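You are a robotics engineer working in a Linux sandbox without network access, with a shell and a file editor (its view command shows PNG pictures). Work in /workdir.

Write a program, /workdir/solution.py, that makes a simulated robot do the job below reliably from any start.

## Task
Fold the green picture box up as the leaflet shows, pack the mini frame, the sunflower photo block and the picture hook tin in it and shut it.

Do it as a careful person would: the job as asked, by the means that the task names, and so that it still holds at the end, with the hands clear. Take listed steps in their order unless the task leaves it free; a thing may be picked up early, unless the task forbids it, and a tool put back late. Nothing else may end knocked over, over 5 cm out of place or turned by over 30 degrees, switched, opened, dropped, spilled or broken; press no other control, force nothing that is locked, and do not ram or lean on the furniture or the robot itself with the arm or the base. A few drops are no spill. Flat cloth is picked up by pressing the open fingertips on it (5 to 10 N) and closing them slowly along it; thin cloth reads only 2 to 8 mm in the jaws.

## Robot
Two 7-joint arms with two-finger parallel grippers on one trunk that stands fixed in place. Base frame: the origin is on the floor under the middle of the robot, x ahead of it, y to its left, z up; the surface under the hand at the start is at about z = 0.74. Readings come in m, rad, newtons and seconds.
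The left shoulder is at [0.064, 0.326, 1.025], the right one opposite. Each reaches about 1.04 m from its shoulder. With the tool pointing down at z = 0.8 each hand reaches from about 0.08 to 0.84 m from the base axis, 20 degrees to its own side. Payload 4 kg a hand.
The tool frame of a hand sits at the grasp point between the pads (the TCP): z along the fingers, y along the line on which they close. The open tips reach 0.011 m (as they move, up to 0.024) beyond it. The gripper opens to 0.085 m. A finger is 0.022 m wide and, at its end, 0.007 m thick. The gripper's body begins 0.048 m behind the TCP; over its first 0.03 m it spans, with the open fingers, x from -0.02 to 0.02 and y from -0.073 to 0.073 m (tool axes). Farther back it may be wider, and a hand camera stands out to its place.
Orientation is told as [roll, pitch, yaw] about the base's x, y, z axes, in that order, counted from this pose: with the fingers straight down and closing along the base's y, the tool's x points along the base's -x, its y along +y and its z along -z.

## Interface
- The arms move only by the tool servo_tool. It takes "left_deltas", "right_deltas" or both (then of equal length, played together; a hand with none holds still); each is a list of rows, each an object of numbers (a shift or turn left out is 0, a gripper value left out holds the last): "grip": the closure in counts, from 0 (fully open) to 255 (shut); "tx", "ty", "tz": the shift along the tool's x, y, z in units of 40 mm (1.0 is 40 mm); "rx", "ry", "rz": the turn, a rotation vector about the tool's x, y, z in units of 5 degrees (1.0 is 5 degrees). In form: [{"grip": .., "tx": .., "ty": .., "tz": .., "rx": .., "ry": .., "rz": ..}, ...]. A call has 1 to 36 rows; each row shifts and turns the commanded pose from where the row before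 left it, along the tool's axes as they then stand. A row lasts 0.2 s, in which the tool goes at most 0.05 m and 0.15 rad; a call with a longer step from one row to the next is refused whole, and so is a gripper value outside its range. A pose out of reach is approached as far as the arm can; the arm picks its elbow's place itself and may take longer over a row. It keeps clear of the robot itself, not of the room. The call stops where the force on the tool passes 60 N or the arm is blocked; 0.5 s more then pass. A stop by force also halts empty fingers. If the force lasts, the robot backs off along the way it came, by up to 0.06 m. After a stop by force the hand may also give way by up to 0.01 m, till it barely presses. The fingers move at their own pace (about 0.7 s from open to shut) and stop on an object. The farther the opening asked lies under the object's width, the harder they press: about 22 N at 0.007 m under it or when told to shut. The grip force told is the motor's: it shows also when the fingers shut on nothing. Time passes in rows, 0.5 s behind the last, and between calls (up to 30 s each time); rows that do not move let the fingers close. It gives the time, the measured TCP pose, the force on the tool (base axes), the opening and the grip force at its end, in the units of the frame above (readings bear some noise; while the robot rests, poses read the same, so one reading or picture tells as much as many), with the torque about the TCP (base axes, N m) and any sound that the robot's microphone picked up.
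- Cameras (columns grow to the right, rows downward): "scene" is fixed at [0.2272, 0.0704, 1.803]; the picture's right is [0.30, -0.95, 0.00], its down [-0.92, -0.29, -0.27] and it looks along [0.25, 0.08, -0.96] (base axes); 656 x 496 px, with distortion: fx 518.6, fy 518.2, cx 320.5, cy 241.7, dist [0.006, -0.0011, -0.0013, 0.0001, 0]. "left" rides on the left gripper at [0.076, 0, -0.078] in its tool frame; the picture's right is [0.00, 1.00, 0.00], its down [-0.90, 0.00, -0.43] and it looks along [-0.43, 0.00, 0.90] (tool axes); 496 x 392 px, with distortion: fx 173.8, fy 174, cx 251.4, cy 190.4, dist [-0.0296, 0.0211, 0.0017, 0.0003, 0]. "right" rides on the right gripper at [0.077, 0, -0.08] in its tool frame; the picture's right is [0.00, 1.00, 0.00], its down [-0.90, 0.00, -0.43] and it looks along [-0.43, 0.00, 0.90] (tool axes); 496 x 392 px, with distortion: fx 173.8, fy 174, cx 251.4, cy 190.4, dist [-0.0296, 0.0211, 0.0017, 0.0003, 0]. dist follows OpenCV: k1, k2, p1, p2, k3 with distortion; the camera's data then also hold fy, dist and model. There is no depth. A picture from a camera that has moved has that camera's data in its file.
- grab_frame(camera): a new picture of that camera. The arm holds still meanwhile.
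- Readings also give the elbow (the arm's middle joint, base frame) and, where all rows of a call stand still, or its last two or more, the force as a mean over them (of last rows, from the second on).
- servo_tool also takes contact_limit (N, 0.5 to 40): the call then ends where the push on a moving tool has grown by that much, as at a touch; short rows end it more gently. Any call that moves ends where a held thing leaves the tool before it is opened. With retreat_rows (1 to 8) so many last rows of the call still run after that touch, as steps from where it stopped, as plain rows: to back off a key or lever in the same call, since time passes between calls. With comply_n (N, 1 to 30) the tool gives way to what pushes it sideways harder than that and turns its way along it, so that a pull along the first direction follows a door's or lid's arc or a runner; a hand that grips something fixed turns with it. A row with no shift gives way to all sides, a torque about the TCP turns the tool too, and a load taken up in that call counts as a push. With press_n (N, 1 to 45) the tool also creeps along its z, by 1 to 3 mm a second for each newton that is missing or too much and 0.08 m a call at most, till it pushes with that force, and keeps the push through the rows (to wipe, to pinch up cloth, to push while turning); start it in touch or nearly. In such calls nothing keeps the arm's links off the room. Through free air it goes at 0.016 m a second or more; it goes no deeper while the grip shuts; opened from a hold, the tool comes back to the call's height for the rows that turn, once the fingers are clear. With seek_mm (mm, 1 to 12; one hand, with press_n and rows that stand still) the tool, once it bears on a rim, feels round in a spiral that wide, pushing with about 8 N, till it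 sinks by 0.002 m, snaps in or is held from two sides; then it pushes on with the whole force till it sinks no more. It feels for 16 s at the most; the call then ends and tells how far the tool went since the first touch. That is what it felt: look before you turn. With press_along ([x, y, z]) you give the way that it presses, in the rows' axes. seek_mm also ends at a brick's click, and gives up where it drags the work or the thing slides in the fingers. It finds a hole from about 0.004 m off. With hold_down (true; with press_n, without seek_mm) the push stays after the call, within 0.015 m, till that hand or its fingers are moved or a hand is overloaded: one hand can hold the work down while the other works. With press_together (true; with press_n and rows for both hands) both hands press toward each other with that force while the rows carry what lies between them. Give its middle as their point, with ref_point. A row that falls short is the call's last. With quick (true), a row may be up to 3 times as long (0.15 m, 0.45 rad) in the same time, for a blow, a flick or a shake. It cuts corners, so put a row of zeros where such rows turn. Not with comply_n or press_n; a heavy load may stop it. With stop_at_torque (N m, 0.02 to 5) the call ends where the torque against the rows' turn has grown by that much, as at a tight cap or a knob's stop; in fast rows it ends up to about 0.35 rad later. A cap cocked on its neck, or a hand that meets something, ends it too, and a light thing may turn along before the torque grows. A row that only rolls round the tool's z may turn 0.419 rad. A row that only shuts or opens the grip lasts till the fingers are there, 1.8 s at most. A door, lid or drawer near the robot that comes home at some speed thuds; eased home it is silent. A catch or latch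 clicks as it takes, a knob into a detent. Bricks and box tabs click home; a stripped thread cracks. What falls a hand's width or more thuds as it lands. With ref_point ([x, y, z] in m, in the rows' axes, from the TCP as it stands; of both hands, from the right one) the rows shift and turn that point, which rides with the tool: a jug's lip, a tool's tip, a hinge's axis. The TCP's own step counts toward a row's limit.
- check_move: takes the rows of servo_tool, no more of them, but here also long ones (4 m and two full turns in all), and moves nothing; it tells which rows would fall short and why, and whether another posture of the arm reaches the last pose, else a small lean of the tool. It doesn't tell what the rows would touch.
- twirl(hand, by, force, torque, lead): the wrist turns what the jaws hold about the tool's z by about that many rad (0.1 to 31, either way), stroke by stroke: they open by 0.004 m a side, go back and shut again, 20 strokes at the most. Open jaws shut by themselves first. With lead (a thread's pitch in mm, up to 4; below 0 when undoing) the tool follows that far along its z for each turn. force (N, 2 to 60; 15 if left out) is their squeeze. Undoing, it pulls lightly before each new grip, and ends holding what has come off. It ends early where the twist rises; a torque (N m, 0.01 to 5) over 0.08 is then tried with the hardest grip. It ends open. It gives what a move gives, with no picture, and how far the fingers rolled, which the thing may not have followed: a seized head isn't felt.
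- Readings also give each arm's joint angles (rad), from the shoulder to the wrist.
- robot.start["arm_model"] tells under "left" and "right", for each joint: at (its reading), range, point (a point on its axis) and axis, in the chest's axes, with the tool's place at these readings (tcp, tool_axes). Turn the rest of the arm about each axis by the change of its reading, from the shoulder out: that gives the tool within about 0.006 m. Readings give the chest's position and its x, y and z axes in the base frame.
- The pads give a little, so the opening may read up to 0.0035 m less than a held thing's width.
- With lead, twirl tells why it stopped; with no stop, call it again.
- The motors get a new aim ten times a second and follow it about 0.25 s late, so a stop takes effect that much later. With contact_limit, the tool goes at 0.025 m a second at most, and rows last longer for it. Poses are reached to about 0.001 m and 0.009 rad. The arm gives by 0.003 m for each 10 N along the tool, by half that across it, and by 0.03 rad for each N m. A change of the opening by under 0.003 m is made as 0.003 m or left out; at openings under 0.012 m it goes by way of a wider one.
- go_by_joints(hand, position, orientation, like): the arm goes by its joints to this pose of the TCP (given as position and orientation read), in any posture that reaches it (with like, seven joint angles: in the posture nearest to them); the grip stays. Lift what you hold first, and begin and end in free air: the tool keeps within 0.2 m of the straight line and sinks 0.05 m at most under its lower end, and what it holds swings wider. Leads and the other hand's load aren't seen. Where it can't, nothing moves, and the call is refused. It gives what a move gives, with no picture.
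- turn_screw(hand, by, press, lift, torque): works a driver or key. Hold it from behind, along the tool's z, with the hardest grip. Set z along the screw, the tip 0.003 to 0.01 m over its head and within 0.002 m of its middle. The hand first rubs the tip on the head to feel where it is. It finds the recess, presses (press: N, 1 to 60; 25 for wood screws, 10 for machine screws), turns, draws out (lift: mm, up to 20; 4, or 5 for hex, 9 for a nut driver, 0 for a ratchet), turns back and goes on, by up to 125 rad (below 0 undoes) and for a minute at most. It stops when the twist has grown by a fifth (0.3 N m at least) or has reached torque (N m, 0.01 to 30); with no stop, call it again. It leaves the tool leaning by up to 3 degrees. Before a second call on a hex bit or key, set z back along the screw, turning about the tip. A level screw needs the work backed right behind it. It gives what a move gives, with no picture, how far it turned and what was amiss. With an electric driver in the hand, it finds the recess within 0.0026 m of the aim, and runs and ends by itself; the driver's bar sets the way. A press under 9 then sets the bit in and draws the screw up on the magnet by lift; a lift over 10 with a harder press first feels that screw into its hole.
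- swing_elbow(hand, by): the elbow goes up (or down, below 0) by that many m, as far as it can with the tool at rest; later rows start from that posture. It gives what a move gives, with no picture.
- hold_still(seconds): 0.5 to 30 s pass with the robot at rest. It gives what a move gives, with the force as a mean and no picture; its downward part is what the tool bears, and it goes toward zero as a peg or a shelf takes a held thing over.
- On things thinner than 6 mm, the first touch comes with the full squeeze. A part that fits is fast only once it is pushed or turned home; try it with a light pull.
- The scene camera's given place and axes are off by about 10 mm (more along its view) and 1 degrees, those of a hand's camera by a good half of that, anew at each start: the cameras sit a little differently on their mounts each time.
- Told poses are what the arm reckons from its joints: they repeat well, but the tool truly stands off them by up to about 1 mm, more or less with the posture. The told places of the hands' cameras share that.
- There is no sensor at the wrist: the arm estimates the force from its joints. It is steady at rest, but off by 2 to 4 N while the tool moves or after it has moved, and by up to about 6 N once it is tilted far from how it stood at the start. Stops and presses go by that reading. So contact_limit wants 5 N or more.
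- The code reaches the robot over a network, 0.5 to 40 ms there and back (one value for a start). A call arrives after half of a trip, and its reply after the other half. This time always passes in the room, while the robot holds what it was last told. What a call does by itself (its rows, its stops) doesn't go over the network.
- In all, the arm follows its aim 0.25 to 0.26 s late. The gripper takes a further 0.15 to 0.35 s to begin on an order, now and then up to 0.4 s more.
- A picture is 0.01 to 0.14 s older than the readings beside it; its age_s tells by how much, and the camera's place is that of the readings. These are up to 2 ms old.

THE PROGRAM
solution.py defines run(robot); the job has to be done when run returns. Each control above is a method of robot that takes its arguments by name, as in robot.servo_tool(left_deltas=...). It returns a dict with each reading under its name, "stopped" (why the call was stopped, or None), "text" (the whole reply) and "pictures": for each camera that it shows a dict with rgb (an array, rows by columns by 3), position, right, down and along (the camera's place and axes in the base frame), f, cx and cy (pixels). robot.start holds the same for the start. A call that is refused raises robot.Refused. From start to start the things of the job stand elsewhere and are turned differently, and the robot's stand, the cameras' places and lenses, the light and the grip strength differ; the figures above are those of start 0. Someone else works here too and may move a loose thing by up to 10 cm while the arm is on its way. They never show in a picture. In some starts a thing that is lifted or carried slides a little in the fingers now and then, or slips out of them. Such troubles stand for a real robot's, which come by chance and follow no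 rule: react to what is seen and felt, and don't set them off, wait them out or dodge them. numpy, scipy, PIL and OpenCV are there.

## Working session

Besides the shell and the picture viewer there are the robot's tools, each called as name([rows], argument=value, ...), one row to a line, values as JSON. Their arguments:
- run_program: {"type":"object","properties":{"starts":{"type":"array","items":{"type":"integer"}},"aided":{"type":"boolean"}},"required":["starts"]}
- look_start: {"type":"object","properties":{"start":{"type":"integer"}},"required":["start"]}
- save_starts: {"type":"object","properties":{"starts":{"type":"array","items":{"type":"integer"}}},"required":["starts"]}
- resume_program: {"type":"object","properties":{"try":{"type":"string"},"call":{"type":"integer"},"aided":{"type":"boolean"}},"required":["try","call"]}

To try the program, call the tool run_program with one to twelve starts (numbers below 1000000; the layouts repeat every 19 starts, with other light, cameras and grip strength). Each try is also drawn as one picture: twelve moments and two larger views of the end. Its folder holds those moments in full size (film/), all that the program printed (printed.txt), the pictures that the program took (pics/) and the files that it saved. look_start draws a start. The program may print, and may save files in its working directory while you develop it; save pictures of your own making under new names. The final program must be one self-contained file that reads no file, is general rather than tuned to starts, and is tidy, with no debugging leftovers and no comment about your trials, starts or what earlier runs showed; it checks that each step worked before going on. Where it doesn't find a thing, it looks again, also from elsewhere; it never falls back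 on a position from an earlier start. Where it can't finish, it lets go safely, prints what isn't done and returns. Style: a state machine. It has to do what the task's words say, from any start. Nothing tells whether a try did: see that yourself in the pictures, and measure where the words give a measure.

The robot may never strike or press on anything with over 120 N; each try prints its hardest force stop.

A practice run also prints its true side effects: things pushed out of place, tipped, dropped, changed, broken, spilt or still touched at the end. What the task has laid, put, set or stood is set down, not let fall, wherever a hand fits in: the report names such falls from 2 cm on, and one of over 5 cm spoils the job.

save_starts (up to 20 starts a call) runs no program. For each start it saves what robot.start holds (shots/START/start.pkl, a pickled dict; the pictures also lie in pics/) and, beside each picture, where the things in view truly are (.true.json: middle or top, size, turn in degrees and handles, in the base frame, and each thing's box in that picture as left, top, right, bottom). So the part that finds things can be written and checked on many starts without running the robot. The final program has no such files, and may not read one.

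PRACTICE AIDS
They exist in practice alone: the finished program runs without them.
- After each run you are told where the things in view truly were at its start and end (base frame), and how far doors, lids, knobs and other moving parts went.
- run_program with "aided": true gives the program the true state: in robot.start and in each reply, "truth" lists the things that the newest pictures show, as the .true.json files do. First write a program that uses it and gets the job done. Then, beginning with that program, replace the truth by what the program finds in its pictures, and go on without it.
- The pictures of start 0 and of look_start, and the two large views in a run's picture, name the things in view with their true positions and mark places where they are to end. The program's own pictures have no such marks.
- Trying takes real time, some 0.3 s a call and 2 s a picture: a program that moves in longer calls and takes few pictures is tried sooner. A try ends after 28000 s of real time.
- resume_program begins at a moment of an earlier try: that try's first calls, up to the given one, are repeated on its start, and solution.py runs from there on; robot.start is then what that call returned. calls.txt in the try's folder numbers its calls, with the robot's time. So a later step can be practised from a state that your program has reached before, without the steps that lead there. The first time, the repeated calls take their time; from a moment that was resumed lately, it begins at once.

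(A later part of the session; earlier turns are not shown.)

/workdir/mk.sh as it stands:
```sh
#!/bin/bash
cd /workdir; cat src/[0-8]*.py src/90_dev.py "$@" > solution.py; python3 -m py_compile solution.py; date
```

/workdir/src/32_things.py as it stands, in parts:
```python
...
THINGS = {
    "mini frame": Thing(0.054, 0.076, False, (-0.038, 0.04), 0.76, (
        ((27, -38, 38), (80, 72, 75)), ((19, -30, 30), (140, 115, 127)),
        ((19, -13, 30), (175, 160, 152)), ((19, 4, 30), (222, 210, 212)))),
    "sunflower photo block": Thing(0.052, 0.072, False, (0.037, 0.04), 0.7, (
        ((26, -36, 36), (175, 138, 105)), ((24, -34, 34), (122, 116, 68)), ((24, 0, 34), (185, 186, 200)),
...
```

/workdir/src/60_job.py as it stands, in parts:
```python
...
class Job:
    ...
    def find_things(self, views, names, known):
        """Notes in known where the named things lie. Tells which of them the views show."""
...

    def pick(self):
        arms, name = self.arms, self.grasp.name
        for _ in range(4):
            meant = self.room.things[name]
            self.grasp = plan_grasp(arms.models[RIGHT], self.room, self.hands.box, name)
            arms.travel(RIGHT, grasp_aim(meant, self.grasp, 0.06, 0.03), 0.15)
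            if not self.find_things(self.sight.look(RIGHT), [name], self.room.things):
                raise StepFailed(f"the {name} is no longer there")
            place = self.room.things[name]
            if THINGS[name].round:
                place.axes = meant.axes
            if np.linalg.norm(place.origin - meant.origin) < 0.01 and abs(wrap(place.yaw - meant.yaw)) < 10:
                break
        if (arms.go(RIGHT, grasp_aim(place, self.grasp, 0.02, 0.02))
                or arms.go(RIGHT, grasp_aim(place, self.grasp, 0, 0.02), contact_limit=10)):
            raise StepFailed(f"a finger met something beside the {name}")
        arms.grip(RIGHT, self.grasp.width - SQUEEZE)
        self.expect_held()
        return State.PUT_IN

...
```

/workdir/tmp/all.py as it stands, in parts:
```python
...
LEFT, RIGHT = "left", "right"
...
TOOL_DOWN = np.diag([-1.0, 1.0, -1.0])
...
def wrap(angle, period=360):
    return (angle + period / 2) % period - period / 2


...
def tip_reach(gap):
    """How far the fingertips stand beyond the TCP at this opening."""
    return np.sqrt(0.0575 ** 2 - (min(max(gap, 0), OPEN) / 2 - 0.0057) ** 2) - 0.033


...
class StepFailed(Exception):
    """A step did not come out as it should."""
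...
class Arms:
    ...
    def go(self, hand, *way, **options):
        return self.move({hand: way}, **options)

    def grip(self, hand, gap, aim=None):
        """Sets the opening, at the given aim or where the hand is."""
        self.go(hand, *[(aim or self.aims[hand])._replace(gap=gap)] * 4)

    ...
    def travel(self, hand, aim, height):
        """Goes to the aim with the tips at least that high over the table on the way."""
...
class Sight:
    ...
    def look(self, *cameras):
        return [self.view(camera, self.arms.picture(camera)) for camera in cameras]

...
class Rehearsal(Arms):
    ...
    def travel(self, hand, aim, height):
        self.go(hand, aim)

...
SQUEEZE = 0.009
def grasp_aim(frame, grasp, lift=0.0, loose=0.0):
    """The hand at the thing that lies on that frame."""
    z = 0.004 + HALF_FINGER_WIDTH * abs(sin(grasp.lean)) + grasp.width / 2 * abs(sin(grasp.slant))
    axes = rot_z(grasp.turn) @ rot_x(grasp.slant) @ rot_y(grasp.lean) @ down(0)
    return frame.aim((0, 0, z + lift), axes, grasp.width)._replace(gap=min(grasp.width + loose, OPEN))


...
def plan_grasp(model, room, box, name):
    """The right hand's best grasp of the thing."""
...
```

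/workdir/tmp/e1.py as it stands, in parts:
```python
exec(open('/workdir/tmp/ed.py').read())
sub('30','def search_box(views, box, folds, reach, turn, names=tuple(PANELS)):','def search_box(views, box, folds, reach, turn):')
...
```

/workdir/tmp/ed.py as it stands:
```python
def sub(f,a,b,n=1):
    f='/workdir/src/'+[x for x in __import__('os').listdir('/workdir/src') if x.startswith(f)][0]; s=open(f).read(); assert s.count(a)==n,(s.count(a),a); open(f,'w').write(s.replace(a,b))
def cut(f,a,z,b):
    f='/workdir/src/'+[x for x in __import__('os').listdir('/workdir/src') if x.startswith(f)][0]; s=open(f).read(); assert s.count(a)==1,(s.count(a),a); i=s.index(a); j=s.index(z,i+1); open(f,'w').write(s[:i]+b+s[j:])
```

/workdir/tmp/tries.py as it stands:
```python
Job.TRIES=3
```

```bash
cd /workdir && for s in 24 27; do echo "--- $s"; grep -B7 -A3 '!! the .* jaws' runs/057_start$s/trace.txt | cut -c1-140; done; cat src/55_plan.py
```

```text
--- 24
258 617s park:1407  |r -226.6,-387.4,320.6 F1,1,0 g85.3
261 LOC 0.5683,0.2046,10.9 err 0.4,0.6,-0.3
== PICK try 0 after call 261
262 624s pick:1604  |r 14.2,-303.9,75.6 F0,-1,1 g82.0
264 626s pick:1612  |r 16.4,-303.8,33.3 F2,0,-0 g72.1
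265 627s pick:1613  |r 16.7,-304.0,13.3 F2,1,-1 g72.1
266 629s pick:1615  |r 20.2,-304.8,8.1 F2,1,-1 g43.2
!! the sunflower photo block is not in the jaws
267 631s let_go:1367  |l -150.6,208.9,319.6 F1,1,2 g85.3
268 632s let_go:1368  |l -150.6,208.9,319.6 F1,0,3 g85.3
269 633s let_go:1367  |r 17.3,-304.0,12.4 F2,1,-1 g68.0
--- 27
238 579s park:1407  |r -62.4,-444.0,319.7 F0,-1,-0 g84.8
241 LOC 0.4932,0.2239,-1.4 err 1.2,0.9,-0.2
== PICK try 0 after call 241
242 587s pick:1604  |r -47.2,-344.1,73.4 F-0,-0,-2 g84.8
244 588s pick:1612  |r -45.4,-344.2,29.9 F0,0,-2 g73.9
245 589s pick:1613  |r -45.3,-344.3,15.1 F2,2,-11 g75.6
246 592s pick:1615  |r -44.4,-343.5,6.7 F-2,-1,-5 g48.8
!! the mini frame is not in the jaws
247 593s let_go:1367  |l -114.8,154.2,320.0 F-0,-2,1 g85.1
248 594s let_go:1368  |l -114.8,154.2,320.0 F-0,-2,2 g85.1
249 596s let_go:1367  |r -44.5,-343.2,14.5 F-0,-1,-4 g74.2
--
277 644s pick:1612  |r -78.4,-229.8,30.7 F-0,-1,-2 g71.9
278 645s pick:1613  |r -78.2,-229.8,10.4 F-1,-2,-1 g71.9
279 647s pick:1615  |r -77.5,-231.1,6.0 F-1,-1,-1 g52.1
== PUT_IN try 0 after call 279
280 650s put_in:1633  |r -41.1,-146.5,71.6 F-0,-1,-1 g41.9
   >> stopped in row 10 (right hand): the held thing left the tool; the commanded pose is now the measured one  [0.679, 0.862, -0.391, 1.314
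281 654s put_in:1633  |r 37.4,41.2,76.5 F-1,0,-1 g41.9
!! the sunflower photo block is not in the jaws
282 655s let_go:1367  |l -113.4,154.7,319.9 F-2,-1,2 g85.1
283 656s let_go:1368  |l -113.4,154.7,319.9 F-2,-1,2 g85.1
284 658s let_go:1367  |r 37.8,39.4,81.7 F-2,0,-1 g67.3


# ---------------------------------------------------------------- planning

class Rehearsal(Arms):
    """Arms that move nothing and only note their aims."""

    def __init__(self, robot):
        super().__init__(robot)
        self.noted = {hand: [] for hand in HANDS}

    def move(self, ways, **_):
        for hand, way in ways.items():
            self.noted[hand] += way
            self.aims[hand] = self.noted[hand][-1]

    def travel(self, hand, aim, height):
        self.go(hand, aim)

    def pose(self, hand):
        return self.aims[hand][:2] if hand in self.aims else super().pose(hand)

    def gap(self, hand):
        return CARD

    def call(self, tool, **arguments):
        pass


def tray_work(hands):
    hands.pry_side(1, 0)
    hands.fold_side(1)
    for hand, side in product(HANDS, SIDE_NAME):
        hands.fold_ear(hand, side, 160)
    hands.fold_front(0)
    hands.roll_front()
    hands.clamp_front()
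    hands.press_tabs_home()


def lid_work(hands):
    hands.drag(RIGHT, hands.box)
    for side, rest in ((-1, 0), (1, 34)):
        hands.take_wing(side, rest, 2 * rest, 0)
        hands.bend_wing(side)
        hands.squeeze_wing(side, 0.02)
    hands.bend_flap(34, 68)


def worst(strains):
    """A cost that grows steeply as the greatest strain along the last axis nears 1."""
    return np.maximum(np.max(strains, axis=-1), 0) ** 4


def plan_place(robot, room, box, folds, work):
    """The place for the box at which the arms have most room for that work."""
    arms = Rehearsal(robot)
    work(Hands(arms, box))
    steps = np.array(list(product(np.arange(-10, 9) * 0.012, np.arange(-14, 6) * 0.015, range(-42, 22, 3))))
    steps = steps[np.abs(box.yaw + steps[:, 2]) < 24]

    def turned(vectors, share=1.0):
        return vectors @ Rotation.from_euler("z", -share * steps[:, 2:], degrees=True).as_matrix()

    def placed(points, share=1.0):
        return box.origin + turned(points - box.origin, share) + share * steps[:, None] * (1, 1, 0)

    frames = panel_frames(box, folds)
    card = np.vstack([frames[name].to_base(np.vstack([HULLS[name][0], RIMS[name][0][::10]])) for name in PANELS])
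    card = card[card[:, 2] < TABLE_Z + 0.03]
    outside = [name for name, place in room.things.items() if oblong_distance(box, (SIDE_X, WALL_Y), place.origin) > 0]
    costs = 0.3 * np.linalg.norm(steps / (1, 1, 400), axis=1) + 0.03 * steps.any(axis=1)
    costs += worst((room.edge + 0.035 - placed(frames["floor"].to_base(HULLS["floor"][0]))[..., 0]) / 0.045)
    for share, margin in ((0.5, 0.015), (1, 0.035)):
        costs += worst(1 - room.to_others(placed(card, share)) / margin)
        costs += worst(1 - room.to_things(placed(card, share), outside) / margin)
    for hand, aims in arms.noted.items():
        positions, axes = (np.array([aim[part] for aim in aims[::2]]) for part in (0, 1))
        tips = np.array([aim.position + finger * (aim.gap / 2 + FINGER) * aim.axes[:, 1]
                         for aim in aims for finger in (-1, 1) if aim.position[2] < TABLE_Z + 0.065])
        positions, directions = placed(positions), turned(axes[..., 2])
        costs += worst(arms.models[hand].strain(positions, directions))
        costs += worst(((positions - WRIST * directions)[..., 1] + 0.11 - room.wall) / 0.055)
        costs += worst(1.2 - room.to_others(placed(tips[::3])) / 0.05)
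    x, y, yaw = steps[costs.argmin()]
    return Frame(box.origin + (x, y, 0), box.axes @ rot_z(yaw))


# turn is about the upright, lean about the line on which the jaws close, slant across it.
Grasp = namedtuple("Grasp", "cost name width turn lean slant")
SQUEEZE = 0.009


def grasp_aim(frame, grasp, lift=0.0, loose=0.0):
    """The hand at the thing that lies on that frame."""
    z = 0.004 + HALF_FINGER_WIDTH * abs(sin(grasp.lean)) + grasp.width / 2 * abs(sin(grasp.slant))
    axes = rot_z(grasp.turn) @ rot_x(grasp.slant) @ rot_y(grasp.lean) @ down(0)
    return frame.aim((0, 0, z + lift), axes, grasp.width)._replace(gap=min(grasp.width + loose, OPEN))


def berth_aim(model, box, grasp, lift=0.0):
    """The hand with the thing over its berth, the way round that is easier to reach."""
    thing = THINGS[grasp.name]
    yaws = (90 - grasp.turn, 270 - grasp.turn) if thing.round else (0, 180)
    aims = [grasp_aim(box.child((*thing.berth, CARD), rot_z(yaw)), grasp._replace(slant=0), lift, -SQUEEZE) for yaw in yaws]
    return min(aims, key=lambda aim: model.stretch(aim) - 0.001 * aim.axes[1, 0])


def plan_grasp(model, room, box, name):
    """The right hand's best grasp of the thing."""
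    thing, place, others = THINGS[name], room.things[name], [other for other in room.things if other != name]
    body = np.array([(0, 0.073, -0.06), (0, -0.073, -0.06), (0.085, 0, -0.08), (-0.04, 0, -0.1)])
    grasps = []
    for turn, lean, slant in product(range(0, 360, 15 if thing.round else 90), range(-36, 13, 6), range(-8, 9, 4)):
        width = thing.width if turn % 180 else thing.length
        grasp = Grasp(0, name, width, turn, lean, slant)
        aim, berth = grasp_aim(place, grasp, loose=0.02), berth_aim(model, box, grasp)
        tool = Frame(aim.position, aim.axes)
        tips, knuckles = (tool.to_base([(x, y * (aim.gap / 2 + out), z) for x in (-0.011, 0.011) for y in (-1, 1)])
                          for out, z in ((FINGER, 0.015), (0.018, -0.03)))
        twist = model.attitude(aim)[-1] - model.heading(aim)
        cost = (abs(lean) / 200 + abs(slant) / 40 + (width - thing.width) * 30 + worst([abs(twist) / 40 - 3.2])
                + worst(model.strain(vec(aim.position, berth.position), vec(aim.axes, berth.axes)[..., 2]))
                + worst(1 - room.to_things(tips, others) / 0.012)
                + worst(1 - np.abs(oblong_distance(box, (SIDE_X, EAR_Y), np.vstack([tips, knuckles]))) / 0.015)
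                + min(worst(1 - room.to_others(tool.to_base(body)) / 0.05), 2))
        grasps.append(grasp._replace(cost=cost))
    return min(grasps)
```

```bash
cd /workdir && cat > tmp/t6.py <<'E'
exec(open('/workdir/dev/lib.py').read())
for d in sorted(glob.glob('runs/'+sys.argv[1])):
    L=pickle.load(open(d+'/log.pkl','rb')); P=pickle.load(open(d+'/pics.pkl','rb'))
    ev=sorted([(l[0],{t['name']:t for t in l[1].get('truth',[]) or []}) for l in L]+[(p[0],p[4]) for p in P],key=lambda e:e[0])
    pk=[l for l in L if l[4].startswith('pick')]
    for i,(n,rep,cmd,a,wh) in enumerate(pk):
        if 'contact_limit' not in a: continue
        T={}; T2={}
        for c,t in ev:
            if c<n: T.update(t)
            if c<=n+1: T2.update(t)
        ax=Rotation.from_euler('xyz',rep['right_orientation']).as_matrix()@TOOL_DOWN; g=rep['right_finger_gap']; tip=np.array(rep['right_position'])+ax[:,2]*tip_reach(g)
        name=min(THINGS,key=lambda k:np.linalg.norm(tip-T[k]['centre'])); t=T[name]
        e=ax.T@(np.array(t['centre'])-tip)*1000; yaw=np.degrees(np.arctan2(ax[1,1],ax[0,1]))
        print(d[5:],n,name[:5],'off',e.round(1),'dyaw %.0f'%wrap(t['yaw']-yaw,180),'tilt',ax[:,2].round(2),'y_z %.2f'%ax[2,1],'g %.1f->%.1f'%(g*1000,pk[i+1][1]['right_finger_gap']*1000 if i+1<len(pk) else 0),'Fz %.0f'%rep['right_force'][2],'moved',((np.array(T2[name]['centre'])-t['centre'])*1000).round(0),T2[name].get('tilt'))
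E
python3 tmp/t6.py '05[67]*'
```

```text
056_start13 245 mini  off [-0.1  0.4  1.2] dyaw 1 tilt [-0.  0. -1.] y_z -0.00 g 73.9->54.1 Fz 0 moved [1. 0. 0.] 0
056_start13 264 sunfl off [0.  0.6 3.9] dyaw 0 tilt [ 0.02 -0.2  -0.98] y_z -0.00 g 72.0->51.8 Fz -0 moved [0. 0. 0.] 0
056_start13 283 pictu off [2.8 0.3 3.2] dyaw 30 tilt [ 0.19  0.07 -0.98] y_z 0.00 g 70.7->50.9 Fz -0 moved [0. 1. 0.] 0
056_start15 270 mini  off [-2.9  0.2  2.1] dyaw -0 tilt [ 0. -0. -1.] y_z 0.00 g 74.1->53.9 Fz 1 moved [0. 0. 0.] 0
056_start15 289 sunfl off [-1.4  1.3  0.3] dyaw -1 tilt [-0.03  0.1  -0.99] y_z -0.00 g 71.9->52.1 Fz 0 moved [-1. -1.  0.] 0
056_start15 305 sunfl off [-58.  -51.4   7.6] dyaw -2 tilt [ 0.04 -0.09 -0.99] y_z -0.00 g 71.9->42.8 Fz -0 moved [ -6. -21.   0.] 0
056_start15 319 sunfl off [-0.8  1.4  1.3] dyaw -0 tilt [ 0.04 -0.1  -0.99] y_z 0.00 g 71.9->52.1 Fz -1 moved [-2.  0.  0.] 0
056_start15 338 pictu off [0.7 1.3 1.2] dyaw 57 tilt [-0. -0. -1.] y_z 0.00 g 71.3->50.8 Fz 2 moved [1. 1. 0.] 0
056_start17 243 mini  off [-0.7  0.3 -0.6] dyaw -1 tilt [-0.01 -0.   -1.  ] y_z -0.00 g 74.4->54.0 Fz 1 moved [0. 0. 0.] 0
056_start17 262 sunfl off [3.1 1.6 3.2] dyaw 1 tilt [ 0.31  0.02 -0.95] y_z 0.00 g 72.0->52.0 Fz 2 moved [0. 2. 0.] 0
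056_start17 281 pictu off [-3.6 -1.6 -0.5] dyaw 33 tilt [-0. -0. -1.] y_z 0.00 g 71.2->50.8 Fz 1 moved [-2.  1.  0.] 0
056_start3 241 mini  off [-1.7 -1.9  0.5] dyaw 0 tilt [-0. -0. -1.] y_z 0.00 g 74.4->54.0 Fz 1 moved [ 0. -2.  0.] 0
056_start3 260 sunfl off [ 2.1 -0.2  3.7] dyaw 0 tilt [ 0.2   0.02 -0.98] y_z -0.01 g 72.0->51.9 Fz 0 moved [0. 0. 0.] 0
056_start3 279 pictu off [ 1.3 -1.4  0.9] dyaw -48 tilt [ 0.1   0.01 -0.99] y_z -0.00 g 70.8->50.7 Fz 2 moved [ 0. -2.  0.] 0
056_start4 250 mini  off [-1.9  0.1  3. ] dyaw -0 tilt [ 0.12  0.17 -0.98] y_z 0.00 g 74.5->54.0 Fz 0 moved [1. 0. 0.] 0
056_start4 269 sunfl off [0.1 0.8 3.4] dyaw 1 tilt [ 0.1   0.29 -0.95] y_z -0.00 g 72.0->52.4 Fz 0 moved [0. 0. 0.] 0
056_start4 288 pictu off [1.4 0.2 3.3] dyaw 47 tilt [ 0.28  0.1  -0.95] y_z 0.00 g 71.2->50.7 Fz -1 moved [ 0. -1.  0.] 0
057_start20 242 mini  off [-0.8 -0.6  1.8] dyaw 0 tilt [-0.   -0.01 -1.  ] y_z 0.00 g 74.4->54.0 Fz -1 moved [ 0. -1.  0.] 0
057_start20 261 sunfl off [-1.1 -0.7  0.8] dyaw -0 tilt [-0.  0. -1.] y_z -0.00 g 72.5->52.2 Fz -0 moved [0. 0. 0.] 0
057_start20 280 pictu off [-0.5 -0.5  0.9] dyaw 85 tilt [ 0. -0. -1.] y_z 0.00 g 71.0->50.7 Fz -1 moved [0. 0. 0.] 0
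057_start21 269 mini  off [-2.  -1.   0.4] dyaw 0 tilt [-0. -0. -1.] y_z 0.00 g 73.9->54.1 Fz -0 moved [ 0. -1.  0.] 0
057_start21 288 sunfl off [-0.4  0.5  2.8] dyaw 1 tilt [-0. -0. -1.] y_z 0.00 g 71.9->52.1 Fz -2 moved [0. 0. 0.] 0
057_start24 246 mini  off [-2.7  1.2  3.4] dyaw 1 tilt [ 0.14  0.16 -0.98] y_z -0.01 g 74.0->54.0 Fz 1 moved [0. 1. 0.] 0
057_start24 265 sunfl off [ 30.7 -84.2  28.4] dyaw 17 tilt [ 0.58 -0.04 -0.81] y_z 0.00 g 72.1->43.2 Fz 1 moved [0. 0. 0.] 0
057_start24 279 sunfl off [1.9 2.7 7.6] dyaw -0 tilt [ 0.57  0.13 -0.81] y_z 0.00 g 72.1->52.0 Fz 0 moved [0. 2. 0.] 0
057_start24 298 pictu off [-0.   0.2  3. ] dyaw 77 tilt [ 0.17 -0.12 -0.98] y_z 0.00 g 70.8->50.8 Fz 0 moved [0. 0. 0.] 0
057_start26 248 mini  off [ 0.1 -0.9  1.7] dyaw 0 tilt [ 0.1   0.03 -0.99] y_z -0.00 g 74.3->54.0 Fz -1 moved [ 0. -1.  0.] 0
057_start26 267 sunfl off [ 0.  -0.4  4.6] dyaw -1 tilt [ 0.21 -0.01 -0.98] y_z -0.00 g 72.0->52.0 Fz -1 moved [0. 0. 0.] 0
057_start26 286 pictu off [2.  0.9 0.9] dyaw -64 tilt [ 0. -0. -1.] y_z 0.00 g 70.7->50.4 Fz -0 moved [-1.  0.  0.] 0
057_start27 245 mini  off [-33.   44.3   4.3] dyaw 1 tilt [ 0.1   0.02 -1.  ] y_z 0.01 g 75.6->48.8 Fz 11 moved [-10.  27.   0.] 0
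057_start27 259 mini  off [0.8 1.8 2.8] dyaw -0 tilt [ 0.09  0.04 -0.99] y_z -0.00 g 73.9->54.1 Fz 1 moved [-1.  1.  0.] 0
057_start27 278 sunfl off [ 1.8 -1.9  3.1] dyaw -1 tilt [ 0.11 -0.29 -0.95] y_z 0.00 g 71.9->52.1 Fz 1 moved [-2. -1.  0.] 0
057_start27 295 sunfl off [-1.5  0.2  3.9] dyaw -1 tilt [-0.28  0.13 -0.95] y_z 0.00 g 71.9->52.5 Fz 1 moved [0. 0. 0.] 0
057_start27 314 pictu off [ 1.3 -1.4 -0.3] dyaw -75 tilt [-0.   -0.01 -1.  ] y_z 0.00 g 70.9->50.8 Fz 3 moved [ 0. -1.  0.] 0
057_start28 242 mini  off [-2.6  0.7  0.3] dyaw 0 tilt [-0.  0. -1.] y_z 0.00 g 74.0->54.0 Fz -1 moved [0. 1. 0.] 0
057_start28 261 sunfl off [-0.3  0.4  1.1] dyaw -1 tilt [ 0. -0. -1.] y_z 0.00 g 72.4->52.0 Fz -0 moved [0. 0. 0.] 0
057_start28 280 pictu off [-1.3  1.6  0.7] dyaw -2 tilt [-0. -0. -1.] y_z 0.00 g 71.2->50.8 Fz -1 moved [1. 0. 0.] 0
057_start30 249 mini  off [-3.   0.3  4.1] dyaw 0 tilt [ 0.22 -0.01 -0.98] y_z -0.07 g 74.1->54.3 Fz 1 moved [1. 1. 0.] 0
057_start30 268 sunfl off [1.1 2.2 2.2] dyaw 0 tilt [ 0.16  0.12 -0.98] y_z -0.00 g 72.0->51.9 Fz 2 moved [-1.  2.  0.] 0
057_start30 287 pictu off [ 0.6 -0.5 -0.3] dyaw -87 tilt [-0.   -0.01 -1.  ] y_z 0.01 g 71.1->50.7 Fz 2 moved [0. 0. 0.] 0
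```

```bash
cd /workdir && cat > tmp/e.py <<'E'
exec(open('/workdir/tmp/ed.py').read())
cut('60','''    def pick(self):''','''        arms.grip(RIGHT, self.grasp.width - SQUEEZE)''','''    def lies_under_hand(self):
        """Finds the thing anew with the hand's camera. Tells whether it is where it was taken to be."""
        name = self.grasp.name
        meant = self.room.things[name]
        if not self.find_things(self.sight.look(RIGHT), [name], self.room.things):
            raise StepFailed(f"the {name} is no longer there")
        place = self.room.things[name]
        if THINGS[name].round:
            place.axes = meant.axes
        return np.linalg.norm(place.origin - meant.origin) < 0.01 and abs(wrap(place.yaw - meant.yaw)) < 10

    def pick(self):
        arms, name = self.arms, self.grasp.name

        def at(lift, loose=0.02):
            return grasp_aim(self.room.things[name], self.grasp, lift, loose)

        for _ in range(4):
            self.grasp = plan_grasp(arms.models[RIGHT], self.room, self.hands.box, name)
            arms.travel(RIGHT, at(0.06, 0.03), 0.15)
            if self.lies_under_hand():
                arms.go(RIGHT, at(0.02, 0.03))
                if self.lies_under_hand():
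                    break
        if arms.go(RIGHT, at(0.02), at(0), contact_limit=10):
            raise StepFailed(f"a finger met something beside the {name}")
''')
E
python3 tmp/e.py; ./mk.sh tmp/tries.py
```

```text
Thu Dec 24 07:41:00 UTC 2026
```

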